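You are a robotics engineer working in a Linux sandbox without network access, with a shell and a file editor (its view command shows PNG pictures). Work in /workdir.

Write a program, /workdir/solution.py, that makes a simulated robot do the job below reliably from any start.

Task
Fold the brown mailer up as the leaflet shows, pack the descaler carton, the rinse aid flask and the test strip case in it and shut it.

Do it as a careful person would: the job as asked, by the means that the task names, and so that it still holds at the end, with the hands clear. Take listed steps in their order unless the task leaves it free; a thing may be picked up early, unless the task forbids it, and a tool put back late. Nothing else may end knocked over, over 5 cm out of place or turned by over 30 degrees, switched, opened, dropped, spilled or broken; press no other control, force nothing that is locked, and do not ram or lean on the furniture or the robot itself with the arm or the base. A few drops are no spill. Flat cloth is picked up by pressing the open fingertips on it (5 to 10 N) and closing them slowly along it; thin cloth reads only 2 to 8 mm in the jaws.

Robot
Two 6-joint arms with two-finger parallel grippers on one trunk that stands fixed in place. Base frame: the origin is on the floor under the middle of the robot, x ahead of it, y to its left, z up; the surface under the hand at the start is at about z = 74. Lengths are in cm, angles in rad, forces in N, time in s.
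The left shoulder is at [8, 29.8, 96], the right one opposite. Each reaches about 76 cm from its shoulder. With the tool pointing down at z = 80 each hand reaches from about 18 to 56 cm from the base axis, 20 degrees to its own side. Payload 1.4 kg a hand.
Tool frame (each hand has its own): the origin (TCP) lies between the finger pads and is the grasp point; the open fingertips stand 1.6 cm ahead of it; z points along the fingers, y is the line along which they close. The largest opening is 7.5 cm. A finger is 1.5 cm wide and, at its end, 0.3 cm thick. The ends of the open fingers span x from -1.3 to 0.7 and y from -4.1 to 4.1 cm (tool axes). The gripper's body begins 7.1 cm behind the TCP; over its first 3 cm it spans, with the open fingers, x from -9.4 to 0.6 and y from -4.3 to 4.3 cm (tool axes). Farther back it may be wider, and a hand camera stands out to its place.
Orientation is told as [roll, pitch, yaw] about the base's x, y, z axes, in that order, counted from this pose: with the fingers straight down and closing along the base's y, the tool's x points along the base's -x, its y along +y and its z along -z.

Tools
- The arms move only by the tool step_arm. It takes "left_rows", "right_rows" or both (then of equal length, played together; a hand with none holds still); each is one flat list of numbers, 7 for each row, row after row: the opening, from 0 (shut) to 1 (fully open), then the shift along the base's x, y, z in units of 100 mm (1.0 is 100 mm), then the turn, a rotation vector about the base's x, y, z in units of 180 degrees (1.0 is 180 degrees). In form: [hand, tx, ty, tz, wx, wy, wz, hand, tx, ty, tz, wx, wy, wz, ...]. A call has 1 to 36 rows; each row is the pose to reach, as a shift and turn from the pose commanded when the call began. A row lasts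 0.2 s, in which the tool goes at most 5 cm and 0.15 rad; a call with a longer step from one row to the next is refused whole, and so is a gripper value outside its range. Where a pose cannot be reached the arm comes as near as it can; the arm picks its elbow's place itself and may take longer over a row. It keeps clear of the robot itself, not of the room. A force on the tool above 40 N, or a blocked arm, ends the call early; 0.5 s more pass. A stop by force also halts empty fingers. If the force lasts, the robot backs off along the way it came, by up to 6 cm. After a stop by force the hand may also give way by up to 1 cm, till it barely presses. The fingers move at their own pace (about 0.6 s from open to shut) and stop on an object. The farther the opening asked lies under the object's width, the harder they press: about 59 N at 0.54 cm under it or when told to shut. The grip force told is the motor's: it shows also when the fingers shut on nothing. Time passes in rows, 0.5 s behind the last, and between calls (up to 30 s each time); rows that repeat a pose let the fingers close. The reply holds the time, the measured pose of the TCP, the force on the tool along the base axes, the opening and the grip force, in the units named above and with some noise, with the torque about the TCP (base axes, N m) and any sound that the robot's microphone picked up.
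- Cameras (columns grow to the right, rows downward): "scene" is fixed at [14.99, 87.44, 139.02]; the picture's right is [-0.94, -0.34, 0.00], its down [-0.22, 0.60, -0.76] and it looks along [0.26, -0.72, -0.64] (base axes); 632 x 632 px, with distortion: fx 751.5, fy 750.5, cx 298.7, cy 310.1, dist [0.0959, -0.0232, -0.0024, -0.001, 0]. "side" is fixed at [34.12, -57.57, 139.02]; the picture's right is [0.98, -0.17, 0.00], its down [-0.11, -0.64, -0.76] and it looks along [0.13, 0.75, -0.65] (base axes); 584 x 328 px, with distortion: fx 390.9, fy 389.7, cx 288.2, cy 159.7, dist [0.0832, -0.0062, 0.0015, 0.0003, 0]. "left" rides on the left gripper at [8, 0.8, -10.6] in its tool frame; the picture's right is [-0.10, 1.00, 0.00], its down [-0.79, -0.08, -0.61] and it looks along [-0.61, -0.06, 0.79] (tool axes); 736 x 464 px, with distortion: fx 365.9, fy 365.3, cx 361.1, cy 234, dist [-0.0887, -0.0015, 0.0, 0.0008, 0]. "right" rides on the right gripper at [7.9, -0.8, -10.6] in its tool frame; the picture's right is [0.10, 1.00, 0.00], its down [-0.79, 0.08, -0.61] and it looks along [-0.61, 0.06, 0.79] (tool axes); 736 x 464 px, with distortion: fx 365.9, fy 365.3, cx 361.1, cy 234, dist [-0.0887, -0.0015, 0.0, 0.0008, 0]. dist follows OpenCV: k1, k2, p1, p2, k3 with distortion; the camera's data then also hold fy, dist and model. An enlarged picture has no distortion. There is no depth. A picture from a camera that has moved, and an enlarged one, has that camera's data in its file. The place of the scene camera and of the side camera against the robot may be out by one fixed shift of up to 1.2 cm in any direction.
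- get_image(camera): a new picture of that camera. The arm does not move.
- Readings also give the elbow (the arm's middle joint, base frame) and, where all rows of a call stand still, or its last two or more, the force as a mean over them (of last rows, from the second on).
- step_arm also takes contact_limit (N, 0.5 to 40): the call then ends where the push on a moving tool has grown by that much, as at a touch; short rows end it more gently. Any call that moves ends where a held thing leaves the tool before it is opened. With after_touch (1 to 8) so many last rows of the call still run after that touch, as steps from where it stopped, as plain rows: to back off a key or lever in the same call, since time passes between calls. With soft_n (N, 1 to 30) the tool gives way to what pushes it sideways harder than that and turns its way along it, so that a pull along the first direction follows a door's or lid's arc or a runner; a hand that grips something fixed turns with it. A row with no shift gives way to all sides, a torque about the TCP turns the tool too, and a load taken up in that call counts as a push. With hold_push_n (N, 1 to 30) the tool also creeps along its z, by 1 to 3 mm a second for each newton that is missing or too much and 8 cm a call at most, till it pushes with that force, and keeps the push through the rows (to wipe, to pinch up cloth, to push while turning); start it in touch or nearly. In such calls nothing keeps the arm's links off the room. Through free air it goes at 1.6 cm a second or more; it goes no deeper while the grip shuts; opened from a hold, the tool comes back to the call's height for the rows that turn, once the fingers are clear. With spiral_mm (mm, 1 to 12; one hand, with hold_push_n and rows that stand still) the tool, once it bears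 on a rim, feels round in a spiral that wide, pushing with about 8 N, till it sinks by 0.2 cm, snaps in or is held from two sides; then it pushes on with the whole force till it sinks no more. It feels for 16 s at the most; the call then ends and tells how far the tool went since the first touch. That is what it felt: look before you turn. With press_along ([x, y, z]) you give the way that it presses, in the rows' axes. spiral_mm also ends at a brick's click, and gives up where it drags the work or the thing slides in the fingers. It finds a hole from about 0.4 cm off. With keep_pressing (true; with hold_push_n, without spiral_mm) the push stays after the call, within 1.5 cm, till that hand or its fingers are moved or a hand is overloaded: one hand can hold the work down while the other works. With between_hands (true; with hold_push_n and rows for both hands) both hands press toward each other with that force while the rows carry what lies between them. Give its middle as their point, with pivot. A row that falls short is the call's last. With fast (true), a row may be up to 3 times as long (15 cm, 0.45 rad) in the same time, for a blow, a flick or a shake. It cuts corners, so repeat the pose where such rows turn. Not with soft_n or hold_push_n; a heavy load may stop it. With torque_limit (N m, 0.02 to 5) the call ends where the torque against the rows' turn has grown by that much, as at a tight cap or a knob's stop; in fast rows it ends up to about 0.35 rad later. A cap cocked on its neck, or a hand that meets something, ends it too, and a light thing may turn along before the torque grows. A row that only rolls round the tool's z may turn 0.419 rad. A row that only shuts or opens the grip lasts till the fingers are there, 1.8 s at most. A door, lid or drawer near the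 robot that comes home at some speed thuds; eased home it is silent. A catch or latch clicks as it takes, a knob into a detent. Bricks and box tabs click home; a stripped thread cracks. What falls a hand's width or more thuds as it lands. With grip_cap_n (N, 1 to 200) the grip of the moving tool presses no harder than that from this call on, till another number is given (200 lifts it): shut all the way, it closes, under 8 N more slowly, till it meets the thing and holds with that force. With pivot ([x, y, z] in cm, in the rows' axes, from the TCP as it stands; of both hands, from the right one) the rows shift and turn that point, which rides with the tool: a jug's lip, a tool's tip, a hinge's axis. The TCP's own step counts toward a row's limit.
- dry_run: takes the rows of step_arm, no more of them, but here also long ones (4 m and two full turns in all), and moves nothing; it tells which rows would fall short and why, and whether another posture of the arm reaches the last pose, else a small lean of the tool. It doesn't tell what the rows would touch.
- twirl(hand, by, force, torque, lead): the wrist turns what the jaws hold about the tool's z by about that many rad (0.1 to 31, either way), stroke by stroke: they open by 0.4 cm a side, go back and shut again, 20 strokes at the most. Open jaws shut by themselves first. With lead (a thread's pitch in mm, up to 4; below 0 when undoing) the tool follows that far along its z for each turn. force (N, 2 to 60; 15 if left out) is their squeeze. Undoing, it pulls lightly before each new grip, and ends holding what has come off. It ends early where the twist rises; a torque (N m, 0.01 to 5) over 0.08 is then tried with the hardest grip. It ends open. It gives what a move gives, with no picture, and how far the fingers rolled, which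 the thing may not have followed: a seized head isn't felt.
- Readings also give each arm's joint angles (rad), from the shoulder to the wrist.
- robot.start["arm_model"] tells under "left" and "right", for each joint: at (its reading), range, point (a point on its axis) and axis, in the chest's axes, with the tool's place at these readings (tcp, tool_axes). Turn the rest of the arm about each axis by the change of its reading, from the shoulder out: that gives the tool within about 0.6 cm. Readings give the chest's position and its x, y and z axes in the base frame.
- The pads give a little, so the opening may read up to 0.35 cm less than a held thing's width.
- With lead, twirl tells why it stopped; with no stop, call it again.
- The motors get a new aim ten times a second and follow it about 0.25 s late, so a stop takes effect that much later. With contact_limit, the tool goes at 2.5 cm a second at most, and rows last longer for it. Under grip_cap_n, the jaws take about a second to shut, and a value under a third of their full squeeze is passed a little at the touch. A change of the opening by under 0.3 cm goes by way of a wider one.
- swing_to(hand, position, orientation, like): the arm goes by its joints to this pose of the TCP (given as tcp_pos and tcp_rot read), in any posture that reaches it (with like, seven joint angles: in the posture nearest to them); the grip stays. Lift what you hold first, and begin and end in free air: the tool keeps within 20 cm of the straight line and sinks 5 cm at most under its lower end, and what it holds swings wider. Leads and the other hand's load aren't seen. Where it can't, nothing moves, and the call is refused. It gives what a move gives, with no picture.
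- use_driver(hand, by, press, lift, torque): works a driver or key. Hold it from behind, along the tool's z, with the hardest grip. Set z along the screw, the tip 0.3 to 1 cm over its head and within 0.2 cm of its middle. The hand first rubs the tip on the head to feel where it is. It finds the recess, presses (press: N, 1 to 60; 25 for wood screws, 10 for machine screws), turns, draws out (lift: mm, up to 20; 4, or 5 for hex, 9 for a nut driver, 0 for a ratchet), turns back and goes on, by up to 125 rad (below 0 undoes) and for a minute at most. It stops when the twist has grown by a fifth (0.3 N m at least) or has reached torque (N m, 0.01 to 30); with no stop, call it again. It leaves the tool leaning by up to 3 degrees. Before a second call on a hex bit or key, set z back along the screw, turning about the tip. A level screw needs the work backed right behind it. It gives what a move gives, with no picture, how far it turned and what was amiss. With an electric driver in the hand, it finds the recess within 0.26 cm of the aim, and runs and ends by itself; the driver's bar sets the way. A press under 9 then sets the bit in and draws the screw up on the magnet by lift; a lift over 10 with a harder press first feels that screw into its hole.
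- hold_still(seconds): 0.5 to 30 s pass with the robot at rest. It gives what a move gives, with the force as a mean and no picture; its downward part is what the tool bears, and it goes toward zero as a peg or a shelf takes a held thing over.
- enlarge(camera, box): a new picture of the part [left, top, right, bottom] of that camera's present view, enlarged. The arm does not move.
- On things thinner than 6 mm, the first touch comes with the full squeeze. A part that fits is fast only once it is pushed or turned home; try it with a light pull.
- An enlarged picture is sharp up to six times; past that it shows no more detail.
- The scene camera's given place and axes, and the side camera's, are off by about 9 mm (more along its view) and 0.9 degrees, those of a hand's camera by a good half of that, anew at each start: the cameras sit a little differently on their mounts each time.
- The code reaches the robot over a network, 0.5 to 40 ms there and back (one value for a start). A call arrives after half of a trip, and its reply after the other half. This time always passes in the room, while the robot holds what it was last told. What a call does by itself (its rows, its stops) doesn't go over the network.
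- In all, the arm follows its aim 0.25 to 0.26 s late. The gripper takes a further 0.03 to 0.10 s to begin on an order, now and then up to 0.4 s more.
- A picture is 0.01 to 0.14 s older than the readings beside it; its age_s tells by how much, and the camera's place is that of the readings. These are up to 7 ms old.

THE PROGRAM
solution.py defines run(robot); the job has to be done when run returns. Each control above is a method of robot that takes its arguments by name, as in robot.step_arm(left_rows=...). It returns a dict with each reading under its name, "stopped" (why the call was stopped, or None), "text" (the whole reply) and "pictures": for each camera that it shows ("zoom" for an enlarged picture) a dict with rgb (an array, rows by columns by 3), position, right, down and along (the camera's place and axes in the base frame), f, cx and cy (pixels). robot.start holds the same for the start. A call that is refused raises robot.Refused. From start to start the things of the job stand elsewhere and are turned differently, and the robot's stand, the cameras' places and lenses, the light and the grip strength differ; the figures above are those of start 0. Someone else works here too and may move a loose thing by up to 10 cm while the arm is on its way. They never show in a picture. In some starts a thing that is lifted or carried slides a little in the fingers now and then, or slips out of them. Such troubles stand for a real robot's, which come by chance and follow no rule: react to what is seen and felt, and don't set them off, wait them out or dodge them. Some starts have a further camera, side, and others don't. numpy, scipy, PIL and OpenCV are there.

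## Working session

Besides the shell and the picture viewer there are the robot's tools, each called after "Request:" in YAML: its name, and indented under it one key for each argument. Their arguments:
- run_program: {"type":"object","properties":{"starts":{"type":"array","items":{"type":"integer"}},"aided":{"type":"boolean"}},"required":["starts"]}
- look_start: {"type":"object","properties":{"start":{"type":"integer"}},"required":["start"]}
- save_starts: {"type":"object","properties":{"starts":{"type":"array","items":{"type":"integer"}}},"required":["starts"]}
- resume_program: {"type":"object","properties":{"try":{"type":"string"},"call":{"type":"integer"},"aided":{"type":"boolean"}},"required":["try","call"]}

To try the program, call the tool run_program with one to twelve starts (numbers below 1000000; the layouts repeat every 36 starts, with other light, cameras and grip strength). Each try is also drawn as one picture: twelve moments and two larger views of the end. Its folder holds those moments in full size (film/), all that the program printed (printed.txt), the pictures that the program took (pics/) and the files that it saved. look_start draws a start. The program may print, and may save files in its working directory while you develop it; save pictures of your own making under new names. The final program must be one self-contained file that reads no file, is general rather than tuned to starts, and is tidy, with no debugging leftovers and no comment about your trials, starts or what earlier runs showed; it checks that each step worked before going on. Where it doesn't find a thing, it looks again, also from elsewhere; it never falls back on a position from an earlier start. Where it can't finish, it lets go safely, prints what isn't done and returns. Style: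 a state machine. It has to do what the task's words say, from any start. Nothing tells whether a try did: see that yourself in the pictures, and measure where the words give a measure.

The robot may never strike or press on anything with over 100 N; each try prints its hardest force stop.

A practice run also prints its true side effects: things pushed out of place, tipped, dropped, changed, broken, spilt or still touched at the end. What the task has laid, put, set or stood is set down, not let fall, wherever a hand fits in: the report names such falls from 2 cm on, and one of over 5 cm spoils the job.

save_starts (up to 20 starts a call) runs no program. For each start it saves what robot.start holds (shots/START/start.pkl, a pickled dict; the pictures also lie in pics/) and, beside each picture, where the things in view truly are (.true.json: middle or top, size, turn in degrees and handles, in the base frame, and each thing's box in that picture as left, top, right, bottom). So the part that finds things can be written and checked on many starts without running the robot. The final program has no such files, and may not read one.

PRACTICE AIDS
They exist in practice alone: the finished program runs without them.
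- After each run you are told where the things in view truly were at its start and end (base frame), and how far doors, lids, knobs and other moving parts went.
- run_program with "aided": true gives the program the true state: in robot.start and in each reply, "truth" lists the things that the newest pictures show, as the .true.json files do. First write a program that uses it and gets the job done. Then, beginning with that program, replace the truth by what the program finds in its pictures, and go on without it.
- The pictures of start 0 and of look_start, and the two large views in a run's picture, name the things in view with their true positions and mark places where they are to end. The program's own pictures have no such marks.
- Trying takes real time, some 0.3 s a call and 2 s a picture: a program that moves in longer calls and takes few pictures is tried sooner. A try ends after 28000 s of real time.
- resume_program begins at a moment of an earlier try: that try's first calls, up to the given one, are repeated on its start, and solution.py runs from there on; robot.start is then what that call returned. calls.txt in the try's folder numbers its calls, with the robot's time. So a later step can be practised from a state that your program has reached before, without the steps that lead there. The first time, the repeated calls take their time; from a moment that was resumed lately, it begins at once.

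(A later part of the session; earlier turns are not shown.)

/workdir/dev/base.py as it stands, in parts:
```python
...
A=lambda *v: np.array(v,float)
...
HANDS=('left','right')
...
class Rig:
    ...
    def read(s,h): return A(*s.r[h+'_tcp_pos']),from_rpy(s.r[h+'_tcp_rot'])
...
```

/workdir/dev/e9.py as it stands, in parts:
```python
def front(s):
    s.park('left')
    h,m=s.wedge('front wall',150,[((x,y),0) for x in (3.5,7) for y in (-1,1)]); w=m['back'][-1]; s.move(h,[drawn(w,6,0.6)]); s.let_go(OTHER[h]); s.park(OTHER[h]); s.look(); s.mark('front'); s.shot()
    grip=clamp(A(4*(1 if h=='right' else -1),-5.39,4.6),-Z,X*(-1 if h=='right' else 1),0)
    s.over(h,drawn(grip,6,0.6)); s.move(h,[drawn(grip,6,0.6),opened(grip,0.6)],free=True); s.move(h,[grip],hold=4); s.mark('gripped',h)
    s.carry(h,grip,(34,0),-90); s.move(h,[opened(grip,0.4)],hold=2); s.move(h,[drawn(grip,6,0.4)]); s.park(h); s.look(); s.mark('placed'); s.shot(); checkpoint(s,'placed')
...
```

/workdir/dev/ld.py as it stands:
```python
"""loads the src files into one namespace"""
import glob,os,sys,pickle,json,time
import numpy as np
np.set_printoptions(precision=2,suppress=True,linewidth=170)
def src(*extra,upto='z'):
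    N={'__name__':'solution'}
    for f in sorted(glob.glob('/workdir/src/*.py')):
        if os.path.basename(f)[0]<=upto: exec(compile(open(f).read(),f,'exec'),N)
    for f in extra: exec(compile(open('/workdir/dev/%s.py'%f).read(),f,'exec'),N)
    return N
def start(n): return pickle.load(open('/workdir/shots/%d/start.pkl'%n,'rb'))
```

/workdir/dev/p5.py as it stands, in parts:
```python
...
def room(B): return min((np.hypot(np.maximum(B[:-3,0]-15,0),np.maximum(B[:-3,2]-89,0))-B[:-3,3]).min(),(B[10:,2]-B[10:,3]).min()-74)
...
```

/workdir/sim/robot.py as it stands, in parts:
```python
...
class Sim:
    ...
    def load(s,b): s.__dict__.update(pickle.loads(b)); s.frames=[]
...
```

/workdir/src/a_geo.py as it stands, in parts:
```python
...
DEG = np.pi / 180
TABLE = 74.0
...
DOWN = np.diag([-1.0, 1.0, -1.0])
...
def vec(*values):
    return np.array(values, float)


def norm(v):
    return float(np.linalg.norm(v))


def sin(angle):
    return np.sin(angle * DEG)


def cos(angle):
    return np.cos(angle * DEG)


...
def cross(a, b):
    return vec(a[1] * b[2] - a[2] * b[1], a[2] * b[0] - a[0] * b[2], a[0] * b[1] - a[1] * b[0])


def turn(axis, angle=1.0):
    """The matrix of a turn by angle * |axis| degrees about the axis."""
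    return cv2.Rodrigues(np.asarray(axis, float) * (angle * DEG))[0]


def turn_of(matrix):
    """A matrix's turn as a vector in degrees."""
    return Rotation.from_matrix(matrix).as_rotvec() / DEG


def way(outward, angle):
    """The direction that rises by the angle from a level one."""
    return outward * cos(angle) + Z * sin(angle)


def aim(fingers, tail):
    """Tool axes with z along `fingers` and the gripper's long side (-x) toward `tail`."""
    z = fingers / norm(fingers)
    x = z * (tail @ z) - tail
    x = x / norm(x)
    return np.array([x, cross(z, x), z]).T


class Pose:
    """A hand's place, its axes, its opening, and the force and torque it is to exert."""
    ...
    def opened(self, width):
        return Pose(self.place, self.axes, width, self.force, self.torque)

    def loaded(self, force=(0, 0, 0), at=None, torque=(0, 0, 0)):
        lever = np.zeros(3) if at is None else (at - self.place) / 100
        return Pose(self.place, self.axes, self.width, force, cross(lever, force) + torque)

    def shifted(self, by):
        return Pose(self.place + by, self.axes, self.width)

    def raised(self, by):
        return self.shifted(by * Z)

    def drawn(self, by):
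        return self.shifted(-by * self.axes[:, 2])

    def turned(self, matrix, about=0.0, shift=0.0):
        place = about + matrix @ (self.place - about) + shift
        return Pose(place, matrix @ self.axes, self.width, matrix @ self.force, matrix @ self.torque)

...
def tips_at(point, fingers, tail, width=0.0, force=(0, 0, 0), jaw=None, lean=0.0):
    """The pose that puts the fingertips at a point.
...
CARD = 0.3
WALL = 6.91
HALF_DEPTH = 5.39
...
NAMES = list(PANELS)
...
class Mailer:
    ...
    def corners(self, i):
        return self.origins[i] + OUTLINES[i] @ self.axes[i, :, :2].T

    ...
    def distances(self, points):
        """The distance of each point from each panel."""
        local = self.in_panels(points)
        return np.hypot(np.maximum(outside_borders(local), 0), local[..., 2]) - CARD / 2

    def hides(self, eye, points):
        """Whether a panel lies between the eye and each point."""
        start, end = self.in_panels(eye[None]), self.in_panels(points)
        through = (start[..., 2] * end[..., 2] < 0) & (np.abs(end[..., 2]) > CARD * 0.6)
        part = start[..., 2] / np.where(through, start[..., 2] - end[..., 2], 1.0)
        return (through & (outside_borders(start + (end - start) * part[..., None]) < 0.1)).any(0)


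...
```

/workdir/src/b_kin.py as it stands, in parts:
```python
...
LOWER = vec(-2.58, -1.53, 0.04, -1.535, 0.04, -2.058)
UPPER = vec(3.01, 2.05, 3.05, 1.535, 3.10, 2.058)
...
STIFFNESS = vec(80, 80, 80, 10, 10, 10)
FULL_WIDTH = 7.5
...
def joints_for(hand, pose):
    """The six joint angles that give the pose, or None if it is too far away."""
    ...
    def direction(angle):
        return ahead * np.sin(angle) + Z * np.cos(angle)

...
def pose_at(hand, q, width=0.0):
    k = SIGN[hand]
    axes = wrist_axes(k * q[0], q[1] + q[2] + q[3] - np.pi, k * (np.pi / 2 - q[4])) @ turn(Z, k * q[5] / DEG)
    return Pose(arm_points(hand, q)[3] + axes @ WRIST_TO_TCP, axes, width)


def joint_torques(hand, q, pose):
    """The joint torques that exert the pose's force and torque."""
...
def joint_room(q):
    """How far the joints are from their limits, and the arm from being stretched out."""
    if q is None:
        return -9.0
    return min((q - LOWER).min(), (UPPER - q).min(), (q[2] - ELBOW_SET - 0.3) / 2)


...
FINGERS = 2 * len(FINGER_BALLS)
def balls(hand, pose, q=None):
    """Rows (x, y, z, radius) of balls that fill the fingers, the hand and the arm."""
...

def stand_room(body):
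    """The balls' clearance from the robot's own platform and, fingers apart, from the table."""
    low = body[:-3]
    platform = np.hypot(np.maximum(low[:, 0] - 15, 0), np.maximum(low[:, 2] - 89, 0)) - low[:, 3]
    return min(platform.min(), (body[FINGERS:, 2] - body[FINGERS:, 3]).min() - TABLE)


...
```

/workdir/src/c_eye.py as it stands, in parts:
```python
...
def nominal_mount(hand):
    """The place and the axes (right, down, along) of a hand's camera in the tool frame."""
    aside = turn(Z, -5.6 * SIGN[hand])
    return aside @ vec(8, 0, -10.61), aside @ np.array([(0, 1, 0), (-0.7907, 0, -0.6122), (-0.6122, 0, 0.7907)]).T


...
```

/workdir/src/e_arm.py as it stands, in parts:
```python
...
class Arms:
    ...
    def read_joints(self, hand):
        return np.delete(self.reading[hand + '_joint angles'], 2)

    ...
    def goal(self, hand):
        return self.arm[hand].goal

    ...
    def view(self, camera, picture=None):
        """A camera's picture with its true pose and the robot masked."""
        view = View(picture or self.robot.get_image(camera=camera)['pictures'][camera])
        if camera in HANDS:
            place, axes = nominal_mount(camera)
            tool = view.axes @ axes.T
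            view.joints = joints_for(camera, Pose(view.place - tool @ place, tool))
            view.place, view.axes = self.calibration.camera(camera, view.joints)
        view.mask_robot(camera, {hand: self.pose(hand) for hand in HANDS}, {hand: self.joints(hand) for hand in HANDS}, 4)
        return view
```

```bash
cd /workdir; cat > /tmp/d.py <<'E'
from ld import *
N=src('draw'); globals().update({k:v for k,v in N.items() if k[0]!='_'})
def cmp(items):
    E=[]
    for h,k,r in items:
        P=pose_at(h,np.delete(r[h+'_joint angles'],2)); A=np.array([k['right'],k['down'],k['along']]).T; p,a=nominal_mount(h)
        E.append(np.r_[P.place-r[h+'_tcp_pos'],P.axes.T@(k['position']-P.place)-p,turn_of(P.axes.T@A@a.T)])
    print(np.mean(E,0),'\n',np.std(E,0))
for h in HANDS:
    cmp([(h,start(n)['pictures'][h],start(n)) for n in range(36)])
    d=pickle.load(open('data/c20.pkl','rb')); cmp([(e['h'],e['k'],e['r']) for e in d if e['h']==h and e['tag'][0]!='p'])
E
sim/run /tmp/d.py; for r in 054 055 056; do echo == $r; cut -c1-150 runs/${r}*/printed.txt | head -60; done
```

```text
[ 0.   -0.    0.   -0.01  0.   -0.   -0.    0.01 -0.01] 
 [0.02 0.02 0.03 0.02 0.02 0.02 0.06 0.07 0.07]
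[-0.   -0.   -0.01  0.01  0.01 -0.02  0.05  0.04 -0.02] 
 [0.03 0.03 0.03 0.03 0.03 0.03 0.04 0.07 0.04]
[-0.   -0.01 -0.01  0.01  0.02  0.   -0.01 -0.01 -0.  ] 
 [0.02 0.02 0.02 0.07 0.06 0.03 0.07 0.06 0.05]
[-0.01  0.01  0.01 -0.1  -0.02  0.02  0.05  0.06 -0.01] 
 [0.03 0.02 0.03 0.03 0.03 0.04 0.04 0.06 0.05]
== 054
resumed corner 696.4 696.4
carried   t702 [36.8, -4.9, 74.2] y-100.0 t0 BW=91 FW=86 LBE=90 LFE=90 LIW=97 LLW=102 LOW=90 LWT=83 L=-86 RIW=90 RWT=90 | e [ 0.   -0.1  -0.03] w [-0.
astride   t709 [36.7, -4.9, 74.2] -100.0 0 L-86 K0 FW86 lw102 rw92 e [-0.5  0.1 -0.1] F [ 1. -3.  2.]
gripped   t710 [36.7, -4.9, 74.3] -99.0 1 L-88 K1 FW86 lw102 rw92 e [-0.3 -0.1  0.1] F [-1.  3.  0.]
tw -78 25 t712 [36.7, -5.0, 74.3] -99.0 1 L-74 K20 FW86 lw102 rw92 e [-0.5 -0.  -1.2] F [-2.  0.  1.]
tw -70 55 t714 [36.7, -5.0, 74.3] -99.0 1 L-72 K57 FW86 lw102 rw92 e [-0.2 -0.2 -0.4] F [0. 0. 1.]
tw -55 80 t716 [36.6, -5.0, 74.3] -100.0 1 L-59 K85 FW86 lw102 rw92 e [-0.2 -0.  -0.1] F [2. 3. 1.]
tw -38 88 t717 [36.6, -4.9, 74.3] -100.0 1 L-44 K95 FW86 lw102 rw92 e [-0.3 -0.3  0.2] F [ 5.  1. -0.]
tw -20 70 t724 [36.6, -4.8, 74.3] -100.0 1 L-25 K76 FW86 lw102 rw92 e [-0.2 -0.1 -0.1] F [4. 2. 0.]
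tw -3 55  t726 [35.5, -4.7, 74.3] -105.0 1 L-25 K77 FW86 lw103 rw92 e [-0.8 -1.3  0.4] F [ 4.  9. -3.]
tw -35 52 t728 [36.1, -4.8, 74.3] -101.0 1 L-44 K61 FW86 lw102 rw92 e [-0.3 -0.2  0.3] F [ 3. -2.  1.]
free      t730 [36.1, -4.8, 74.2] -101.0 0 L-55 K54 FW86 lw102 rw92 e [-0.7 -0.  -0.8] F [-1. -1. -0.]
behind    t741 [36.1, -4.8, 74.2] -101.0 0 L-55 K54 FW86 lw102 rw92 e [-0.6  0.3 -0.1] F [ 2. -3. -0.]
v -38 66  t743 [36.1, -4.8, 74.2] -101.0 0 L-33 K70 FW86 lw102 rw92 e [-0.5  0.6  0.4] F [-3.  4.  2.]
v -33 80  t744 [36.1, -4.8, 74.2] -101.0 0 L-27 K79 FW86 lw102 rw92 e [-0.5  0.2  0.3] F [ 3. -2.  1.]
v -28 90  t745 [36.1, -4.8, 74.1] -101.0 0 L-25 K100 FW86 lw102 rw92 e [-0.5 -0.1  0.8] F [ 4. -1.  4.]
alone     t751 [35.2, -4.5, 74.1] -105.0 0 L-26 K101 FW86 lw102 rw92 e [-0.8  0.8  1. ] F [ 2. -0.  4.]
v -10 92  t752 [35.2, -4.5, 74.1] -105.0 0 L-0 K103 FW86 lw102 rw92 e [-0.5  1.4  1.2] F [-2.  0.  4.]
v 10 92   t754 [36.3, -5.8, 74.1] -103.0 0 L28 K82 FW86 lw102 rw92 e [-1.2  1.3  1.1] F [-3.  3.  2.]
v 25 92   t755 [37.0, -5.9, 74.1] -103.0 0 L42 K76 FW86 lw102 rw92 e [-1.1  0.4  1.1] F [-3.  2.  2.]
v 35 92   t756 [37.5, -5.9, 74.1] -102.0 0 L52 K74 FW86 lw102 rw92 e [-0.8 -0.2  1.1] F [-3.  2.  1.]
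p 36 94 5.9 t757 [37.7, -5.7, 74.1] -102.0 0 L52 K65 FW86 lw102 rw92 e [-0.5  0.1  0.7] F [-3.  4.  1.]
p 37 102 5.5 t758 [37.0, -5.8, 74.1] -102.0 0 L54 K65 FW86 lw102 rw92 e [-0.7  0.9  0.5] F [-2.  2.  0.]
p 38 112 5.0 t759 [37.0, -5.8, 74.1] -102.0 0 L59 K66 FW86 lw102 rw92 e [-0.8  1.4  0.6] F [-2.  2.  2.]
p 46 113 5.0 t760 [37.1, -5.9, 74.1] -102.0 0 L64 K66 FW86 lw102 rw92 e [-0.8  1.1  0.5] F [-3.  2.  1.]
p 54 113 5.1 t761 [37.4, -5.9, 74.1] -102.0 0 L71 K66 FW86 lw102 rw92 e [-0.7  0.8  0.6] F [-3.  0.  1.]
p 62 110 5.4 t763 [37.7, -5.9, 74.1] -103.0 0 L75 K66 FW86 lw102 rw92 e [-0.5  0.5  0.3] F [-2.  1.  1.]
p 68 107 5.8 t764 [38.2, -5.7, 74.1] -103.0 0 L76 K66 FW86 lw102 rw92 e [-0.1  0.1 -0.1] F [ 0. -0.  2.]
== 055
resumed creased 729.9 729.9
behind    t740 [36.1, -4.8, 74.2] -101.0 0 L-55 K54 FW86 lw102 rw92 e [-0.8  0.2  0. ] F [ 1. -1.  1.]
v -46 62  t742 [36.1, -4.8, 74.2] -101.0 0 L-42 K63 FW86 lw102 rw92 e [-0.7  0.2 -0.1] F [-4.  4.  2.]
      r 4.4 off 1.1 left e [0.  0.5 0.1] [1. 0. 3.]
v -38 70  t743 [36.1, -4.8, 74.2] -101.0 0 L-32 K66 FW86 lw102 rw92 e [-0.7  0.4  0.1] F [1. 0. 0.]
      r 4.2 off 0.5 left e [0.  0.5 0.1] [-0.  0.  4.]
v -33 80  t744 [36.1, -4.8, 74.2] -101.0 0 L-26 K85 FW86 lw102 rw92 e [-0.7  0.7  0.7] F [ 4. -1.  1.]
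      r 3.9 off 0.5 left e [-0.   0.5  0.1] [0. 0. 3.]
v -30 90  t746 [36.1, -4.8, 74.1] -101.0 0 L-25 K97 FW86 lw102 rw92 e [-0.8  0.3  0.8] F [ 4. -1.  2.]
      r 4.0 off 0.4 left e [0.  0.5 0.1] [-1. -0.  5.]
alone     t749 [36.0, -4.7, 74.1] -101.0 0 L-21 K98 FW86 lw102 rw92 e [-0.7  1.   0.9] F [ 2. -2.  3.]
v -15 92  t750 [36.0, -4.7, 74.1] -101.0 0 L0 K95 FW86 lw102 rw92 e [-0.7  1.6  1.2] F [-4.  2.  2.]
      r 3.8 off 0.4 left e [1.2 2.  1.1] [ 1.  2. -1.]
v 5 94    t752 [36.7, -5.3, 74.1] -98.0 0 L24 K80 FW86 lw102 rw92 e [-1.3  1.2  1.1] F [-4.  3.  1.]
      r 3.8 off 0.5 left e [1.2 2.1 1.2] [ 1.  2. -1.]
stop      t760 [33.8, -10.3, 74.1] -113.0 0 L26 K76 FW86 lw106 rw92 e [ 0.4  1.2 -1. ] F [-5.  0.  7.]
s 12 105  t761 [34.0, -11.0, 74.1] -110.0 0 L31 K90 FW86 lw106 rw92 e [-1.9  2.1  0.5] F [-2. -2.  4.]
      r 2.3 off 0.3 left e [ 0.1  1.  -1.2] [-2.  7.  3.]
s 20 114  t762 [34.2, -11.1, 74.2] -109.0 0 L40 K106 FW86 lw106 rw92 e [-1.8  1.9  0.5] F [ 0. -3.  5.]
      r 2.1 off 0.2 left e [ 0.1  1.1 -1.1] [-3.  7.  4.]
s 30 114  t763 [34.5, -11.5, 74.2] -106.0 0 L51 K115 FW86 lw106 rw92 e [-1.5  1.2  1.2] F [-0. -2.  4.]
      r 2.5 off 0.1 left e [ 0.1  1.1 -1.1] [-3.  7.  4.]
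s 40 114  t764 [34.5, -11.5, 74.1] -106.0 0 L57 K115 FW86 lw106 rw92 e [-1.1  0.7  0.8] F [-1. -2.  3.]
      r 2.7 off -0.1 left e [ 0.1  1.2 -1.2] [-3.  6.  4.]
s 48 114  t764 [34.5, -11.5, 74.1] -106.0 0 L63 K115 FW86 lw106 rw92 e [-0.7  0.5  0.7] F [-1. -5.  2.]
      r 3.0 off -0.2 left e [ 0.1  1.3 -1.1] [-4.  5.  5.]
s 55 114  t765 [34.5, -11.5, 74.1] -106.0 0 L68 K115 FW86 lw106 rw92 e [-0.5  0.3  0.3] F [-2. -5.  1.]
      r 3.1 off -0.2 left e [ 0.1  1.3 -1.2] [-4.  9.  5.]
s 62 113  t766 [34.5, -11.5, 74.1] -106.0 0 L73 K115 FW86 lw106 rw92 e [-0.2  0.1  0.2] F [-1. -6.  1.]
      r 3.4 off -0.2 left e [ 0.1  1.3 -1.2] [-3.  7.  5.]
== 056
resumed entered 766.4 766.4
heel      t770 [34.4, -14.4, 74.1] -93.0 0 L76 K97 FW84 lw102 rw92 e [ 1.1 -0.2  0.2] F [-4.  1.  2.]
off       t771 [33.8, -14.6, 74.1] -93.0 0 L85 K93 FW84 lw102 rw92 e [ 0.5 -0.7  0.8] F [ 1. -1.  4.]
clear     t773 [33.1, -15.7, 74.1] -107.0 0 L91 K88 FW84 lw102 rw92 e [-0.2  0.1  1. ] F [1. 1. 2.]
down 10   t775 [31.4, -18.8, 74.1] -108.0 0 L93 K86 FW84 lw102 rw92 e [0.4 0.5 0.7] F [-5.  0.  6.]
down 13   t776 [31.4, -18.8, 74.1] -108.0 0 L93 K86 FW84 lw102 rw92 e [0.5 0.5 0.3] F [-0. -4. 20.]
down 20   t777 [31.4, -18.8, 74.1] -108.0 0 L93 K86 FW84 lw102 rw92 e [0.4 0.5 0.5] F [-2. -3. 24.]
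held      t788 [31.4, -18.8, 74.1] -108.0 0 L93 K86 FW84 lw102 rw92 e [0.4 0.5 0.5] F [-2. -2. 24.]
up 0.0    t789 [31.4, -18.8, 74.1] -108.0 0 L93 K86 FW84 lw102 rw92 e [0.3 0.3 0.2] F [-2. -3.  8.]
up 0.5    t790 [31.4, -18.9, 74.1] -108.0 0 L93 K86 FW84 lw102 rw92 e [-0.3  0.3  0.6] F [-2.  0. -1.]
up 1.0    t791 [31.4, -18.9, 74.1] -108.0 0 L93 K86 FW84 lw102 rw92 e [-0.5  0.4  0.4] F [-1. -0. -0.]
up 2.0    t792 [31.4, -18.9, 74.1] -108.0 0 L93 K86 FW84 lw102 rw92 e [-0.2  0.3  0.4] F [-1. -1. -3.]
up 4.0    t792 [31.4, -18.9, 74.1] -108.0 0 L93 K86 FW84 lw102 rw92 e [-0.2  0.2  0.2] F [ 0. -0. -0.]
up 8.0    t794 [31.4, -18.9, 74.1] -108.0 0 L93 K86 FW84 lw102 rw92 e [-0.4  0.3  0.3] F [ 0.  0. -1.]
shut      t802 [31.4, -18.9, 74.1] -108.0 0 L93 K86 FW84 lw102 rw92 e [-0.9  0.6  0.2] F [-1. -1. -0.]
later     t823 [31.4, -18.9, 74.1] -108.0 0 L93 K86 FW84 lw102 rw92 e [-0.9  0.5 -0.1] F [ 1.  1. -2.]
```

```bash
cd /workdir; python3 - <<'E'
s=open('src/e_arm.py').read()
s=s.replace('''            place, axes = nominal_mount(camera)
            tool = view.axes @ axes.T
            view.joints = joints_for(camera, Pose(view.place - tool @ place, tool))
''','''            view.joints = self.read_joints(camera)
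''')
open('src/e_arm.py','w').write(s)
s=open('src/a_geo.py').read()
s=s.replace('''    def hides(self, eye, points):''','''    def room(self, body, skip=()):
        """The clearance of balls (x, y, z, radius) from the panels that stand up from the table."""
        standing = [i for i, name in enumerate(NAMES) if name not in skip and self.corners(i)[:, 2].max() > TABLE + 2]
        return (self.distances(body[:, :3])[standing] - body[:, 3]).min(initial=9.0) if standing else 9.0

    def hides(self, eye, points):''')
open('src/a_geo.py','w').write(s)
s=open('src/b_kin.py').read()
i=s.index('def stand_room')
s=s[:i]+'''def platform_room(body):
    low = body[:-3]
    return (np.hypot(np.maximum(low[:, 0] - 15, 0), np.maximum(low[:, 2] - 89, 0)) - low[:, 3]).min()


def table_room(body):
    return (body[FINGERS:, 2] - body[FINGERS:, 3]).min() - TABLE


def ease(hand, path):
    """How easily the hand follows the path (it can if above 0), and the balls that it sweeps."""
    worst, swept = 1.0, []
    for pose in path:
        q = joints_for(hand, pose)
        worst = min(worst, (joint_room(q) - 0.03) / 0.25)
        if worst < 0:
            return worst - 1, None
        swept.append(balls(hand, pose, q))
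        worst = min(worst, (min(platform_room(swept[-1]), table_room(swept[-1])) - 0.8) / 3)
        if norm(pose.force) > 5:
            ordered = np.clip(q + joint_torques(hand, q, pose) / STIFFNESS, LOWER, UPPER)
            worst = min(worst, (platform_room(balls(hand, pose_at(hand, ordered, pose.width), ordered)) - 0.5) / 2)
    return worst, np.vstack(swept)


def joint_path(hand, start, goal):
    """The poses on the way from one pose to another when all joints move evenly."""
    first, last = joints_for(hand, start), joints_for(hand, goal)
    count = int(max(np.abs(last - first).max() / 0.11, norm(goal.place - start.place) / 3.5)) + 1
    return [pose_at(hand, first + (last - first) * (i + 1) / count, goal.width) for i in range(count)]


'''
open('src/b_kin.py','w').write(s)
E
cat > src/f_moves.py <<'E'
# --------------------------------------------------------------------- moves
# A move is a dict of named paths in the mailer's frame.  It begins with 'over', a
# pose in free air from which the hand looks once more, and ends with 'leave'.
# k is +1 for the right side and -1 for the left.

# For each flap that is lifted from the table: a point on its crease, the way to its
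# free edge, its length and the crease's stiffness in N m per rad.
FLAPS = {
    'front': (vec(0, -HALF_DEPTH, 0), -Y, WALL, 0.38),
    'right wing': (vec(8.72, 18.3, 0), X, 6.0, 0.19),
    'left wing': (vec(-8.72, 18.3, 0), -X, 6.0, 0.19),
    'right inner': (vec(17.41, 0, 0), X, 6.89, 0.2),
    'left inner': (vec(-17.41, 0, 0), -X, 6.89, 0.2),
}
SIDE_LEAN = 22


def key_poses(move):
    return [path[i] for path in move.values() for i in sorted({0, len(path) // 2, len(path) - 1})]


def crease_moment(stiffness, angle):
    return stiffness * (0.47 * angle + 5) * DEG


def gazing(place, target):
    """The pose at a place from which the hand's camera has a clear view of a target."""
    axes = DOWN
    for _ in range(3):
        sight = target - (place + axes @ vec(8, 0, -10.6))
        axes = aim(sight, Z) @ turn(Y, 21)
    return Pose(place, axes, FULL_WIDTH)


def holding(spot, tail, lean, width=FULL_WIDTH, push=25):
    """Fingertips pin a flat panel to the table."""
    def at(up, force=0):
        return tips_at(vec(*spot, CARD + up), -Z, tail, width, -force * Z, lean=lean)

    return {'over': [at(9)], 'down': [at(0.8)], 'press': [at(0, 3), at(0, 3), at(0, push)], 'leave': [at(0), at(1.5), at(10)]}


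def prying(flap, along, tail, lean, top):
    """One fingertip pins a flap near its crease and the other scrapes up to its edge; then the hand tips it up."""
    hinge, outward, length, _ = FLAPS[flap]
    inset = max(length + 0.7 - FULL_WIDTH, -0.5)
    wide = length + 0.7 - inset
    pin = hinge + along * cross(Z, outward) + inset * outward + CARD * Z

    def at(angle, width, up=0.0, push=0, on_edge=0.0):
        pose = tips_at(pin + up * Z, -way(outward, angle + 90), tail, width, -push * Z, -outward, lean)
        pose.torque += cross(0.07 * outward, -on_edge * Z)
        return pose

    def pinched(angle, on_edge):
        span = length - inset * cos(angle)
        return at(angle, span, 0, 21, on_edge).opened(span - 1)

    return {'over': [at(-2, wide, 6)],
            'down': [at(-2, wide, 0.9)],
            'press': [at(-2, wide, 0, 3), at(-2.3, wide, 0, 21, 2)],
            'close': [pinched(-2.3, 2)],
            'lift': [pinched(angle, -angle / 20) for angle in np.linspace(0, top, 5)[1:]],
            'leave': [at(top, FULL_WIDTH, 0, 21), at(top, FULL_WIDTH, 0.3, 2), at(top - 4, FULL_WIDTH, 2),
                      at(top / 2, FULL_WIDTH, 6)]}


def wedging(flap, along, tail, lean, tilt, rest, top):
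    """A finger goes under a flap's raised edge, lifts it and pushes it over to the angle `top`."""
    hinge, outward, length, stiffness = FLAPS[flap]
    shut = tilt > 22
    hinge = hinge + along * cross(Z, outward) + 0.3 * shut * outward
    radius, full, slope = length - 1.2, 0.0 if shut else FULL_WIDTH, 90 - tilt

    def on_face(angle, radius, width, force=(0, 0, 0)):
        point = hinge + radius * way(outward, angle) + CARD / 2 * (Z + way(outward, angle - 90) * min(1, angle / 60))
        return tips_at(point, -way(outward, slope), tail, width, force, outward, lean)

    def at(angle):
        push = crease_moment(stiffness, angle) * 100 / (length if angle < slope else radius)
        inward = np.interp(angle, (30, 70, 100, 140), (5.5, 3, 2.5, 1))
        force = (push * way(outward, angle + 90) - inward * way(outward, angle)) * (angle > rest - 3)
        width = np.interp(angle, (20, 80), (full, 0.4 * full))
        if angle >= slope:
            return on_face(angle, radius, width, force)
        bite = np.interp(angle, (35, 70), (length * sin(10) - 0.3, 1.2))
        point = hinge + CARD / 2 * Z + length * way(outward, angle) - bite * way(outward, slope - 12 * shut)
        return tips_at(point, -way(outward, slope), tail, width, force, outward, lean)

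    start = 10 if rest < 22 else rest
    beside = on_face(0, length + 1, full).raised(0.25 if tilt > 4 else 0.45) if rest < 22 else at(start).shifted(1.5 * outward)
    return {'over': [beside.raised(6)],
            'down': [beside],
            'meet': [at(start).loaded(), at(start)],
            'fold': [at(angle) for angle in np.linspace(start, top, int((top - start) / 11) + 2)[1:]],
            'back': [at(angle) for angle in np.linspace(top, 98, 4)[1:]] + [at(88).loaded()],
            'leave': [at(88).drawn(6.5).opened(4.5)]}


def gripping(point, fingers, tail, lean, width=4.0):
    """The jaws come down on either side of a standing panel and shut on it."""
    grip = tips_at(point, fingers, tail, lean=lean)
    return {'over': [grip.drawn(6.5).opened(width)], 'down': [grip.opened(width)], 'shut': [grip],
            'leave': [grip, grip.opened(3), grip.opened(3), grip.drawn(6.5).opened(3)]}


def cranking(lean):
    """The hand carries the level lid up and forward by its right wing, which folds the back wall."""
    move = gripping(vec(8.72, 16.3, 2.0), -Z, Y, lean, 4.5)
    lid_crease = vec(0, HALF_DEPTH + WALL, CARD / 2)

    def at(wall, lid, down, effort):
        top = vec(0, HALF_DEPTH, CARD / 2) + WALL * way(Y, wall)
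        pose = move['shut'][0].turned(turn(X, lid), lid_crease, top - lid_crease)
        force = 9.0 * effort * way(Y, wall + 90) - down * way(Y, wall)
        return pose.loaded(force, torque=cross((top - pose.place) * (0, 0.01, 0.01), force) - 0.29 * effort * X)

    last = at(92, 8, 0, 0)
    move.update(
        raise_wall=[at(*stage) for stage in ((15, 0, 0, 0.3), (30, 0, 0, 0.48), (50, 0, 0, 0.7), (70, 0, 2, 0.9),
                                             (90, 0, 4, 1), (100, 2, 6, 1), (110, 4, 9, 1))],
        fold=[at(*stage) for stage in ((125, 7, 8, 1), (138, 10, 6, 1.05), (150, 14, 4, 1.1), (158, 18, 3, 1.15))],
        back=[at(*stage) for stage in ((140, 15, 5, 0.75), (122, 13, 5, 0.5), (106, 10, 4, 0.25), (92, 8, 2, 0))],
        leave=[last.opened(3.75), last.opened(3.75), last.drawn(7).opened(3.75)])
    return move


def ear_pose(k, j, wall, ear, width=0.0, radius=3.4, height=4.6, facing=None):
    """The jaws astride an ear from above; j is +1 for the back wall and -1 for the front."""
    up, inward = way(j * Y, wall), way(j * Y, wall + 90)

    def along(angle):
        return k * X * cos(angle) + inward * sin(angle)

    point = vec(k * 9.49, j * HALF_DEPTH, CARD / 2) + radius * along(ear) + height * up
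    return tips_at(point, -up, -j * along(ear if facing is None else facing), width, lean=SIDE_LEAN * (j > 0))


def ear_twisting(k, j, wall, rest):
    """The hand grips an ear from above and turns it well past square."""
    top = 149 if j > 0 else 155
    start = max(rest, 0 if j > 0 else 22)

    def at(ear, effort):
        return ear_pose(k, j, 89, ear).loaded(torque=j * k * -effort * crease_moment(0.128, ear) * way(j * Y, 89))

    first = ear_pose(k, j, wall, rest, 3.4, 3.2, facing=start).shifted(0.2 * (j < 0) * (rest < 22) * -Y)
    free = ear_pose(k, j, 89, 92, 1.9)
    return {'over': [first.raised(7)],
            'down': [first],
            'shut': [ear_pose(k, j, wall, start + 8, 2.25), ear_pose(k, j, wall, start + 8)],
            'fold': [at(ear, 1) for ear in np.linspace(start + 20, top, 12)],
            'back': [at(ear, (ear - 90) / 70) for ear in np.linspace(top, 92, 6)[1:]],
            'leave': [free, free, free.raised(7)]}


def propping(k, wall, ear):
    """The hand holds a back ear so that the back wall stands upright."""
    def at(wall, ear, width):
        return ear_pose(k, 1, wall, ear, width, height=4.4)

    return {'over': [at(wall, ear, 3).raised(7)], 'down': [at(wall, ear, 3)], 'shut': [at(wall, ear, 0)],
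            'press': [at(91, 90, 0), at(92, 90, 0).loaded(-14 * Z)],
            'leave': [at(90, 90, 0), at(88, 90, 2.25), at(88, 90, 2.25), at(88, 90, 2.25).raised(8)]}


def wall_gripping(k, y, height, lean, push):
    """The hand grips a finished side wall and presses it to the table."""
    move = gripping(vec(k * 9.48, y, height), -Z, Y, lean, 3.0)
    grip = move['shut'][0]
    move['press'] = [grip.loaded(-push * Z, at=vec(k * 9.48, y, height))]
    return move


def fork(k, x, z, tilt, width, inward=0, down=0):
    """The tip of the outer finger at (x, z), with the hand tilted outward, bearing on the side wall's top."""
    pose = tips_at(vec(k * x, -0.4, z), -way(k * X, 90 - tilt), Y, width, jaw=k * X, lean=SIDE_LEAN)
    return pose.loaded(vec(-k * inward, 0, -down), at=vec(k * 9.4, -0.4, 7))


def side_rolling(k):
    """The fingers lift a side wall by its edge, sweep it in over the ears and press its top down."""
    outward = k * X

    def at_edge(outer, inner, bite, preload):
        edge = (vec(k * 10.12, -0.4, CARD / 2) + WALL * way(outward, outer) + 0.68 * way(outward, outer + inner / 2)
                + 6.89 * way(outward, outer + inner) + CARD / 2 * way(outward, outer + inner - 90))
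        force = 1.5 * way(outward, outer + inner + 90) - preload * way(outward, outer + inner / 2)
        return tips_at(edge - bite * way(outward, 70), -way(outward, 58), Y, 0, force, lean=SIDE_LEAN)

    def leading(x, z, inward=0, down=0):
        return fork(k, x + 3 * cos(45), z - 3 * sin(45), 45, 3, inward, down)

    start = tips_at(vec(k * 25.5, -0.4, 0.4), -way(outward, 58), Y, lean=SIDE_LEAN)
    return {'over': [start.raised(6)],
            'down': [start],
            'meet': [at_edge(0, 11, 0.9, 2.5)],
            'lift': [at_edge(*stage) for stage in ((8, 18, 0.9, 3), (16, 24, 1.0, 2.5), (26, 30, 1.8, 2), (36, 36, 3.2, 1))],
            'open': [leading(18, 6.5), leading(17, 6.5)],
            'sweep': [leading(*stage) for stage in ((15, 7, 2, 0), (12, 8.5, 2.5, 0), (9.3, 8.6, 3, 1), (8.5, 8.3, 5, 4),
                                                    (7.9, 7.9, 4, 6))],
            'press': [fork(k, 10, z, 45, 3, 2, down) for z, down in ((5, 8), (4.2, 10), (3.5, 14), (3.4, 17))],
            'upright': [fork(k, 10, 3.6, 24, 3.2, 1, 2), fork(k, 10.6, 2.8, -8, 3.2)],
            'leave': [fork(k, 11, 2.4, 0, 2.8), fork(k, 11, 9.5, 0, 2.8)]}


def side_locking(k, push):
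    """The jaws shut on a rolled side wall and slide down it till its tabs snap into the slots."""
    def at(x, z, down=0, width=0.0):
        return fork(k, x, z, -8, 1.6, 0, down).opened(width)

    return {'shut': [at(10.6, 2.8, 4)], 'loosen': [at(10.6, 2.6, 7)], 'slide': [at(10.7, 1.7, push)],
            'open': [at(10.7, 1.7, 0, width) for width in np.linspace(0.6, 2.3, 9)]}


def side_seating(k):
    """Shut fingertips press a side wall's top home."""
    def at(z, push=0):
        return tips_at(vec(k * 9.3, -0.4, z), -Z, Y, 0, -push * Z, lean=SIDE_LEAN)

    return {'over': [at(10)], 'down': [at(8.2)], 'press': [at(7.5, 3), at(7.3, 17)], 'leave': [at(7.3), at(12)]}


def item_grip(name, end, lean, skew=0):
    """In an item's own frame, the jaws across its middle."""
    size = ITEMS[name][0]
    return tips_at(vec(0, 0, size[2] - 1.25), -Z, turn(Z, skew) @ X * end, size[1] - 1, lean=lean)


def dragging(name, toward, tail, slope):
    """In an item's own frame, two fingertips behind it to pull it in the given direction."""
    behind = np.abs(toward) @ ITEMS[name][0] / 2 + 1.3
    hook = tips_at(-behind * toward + 0.45 * Z, -way(toward, slope), tail, 3.5)
    return {'over': [hook.raised(7)], 'down': [hook]}


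E
```

```text
(no output)
```

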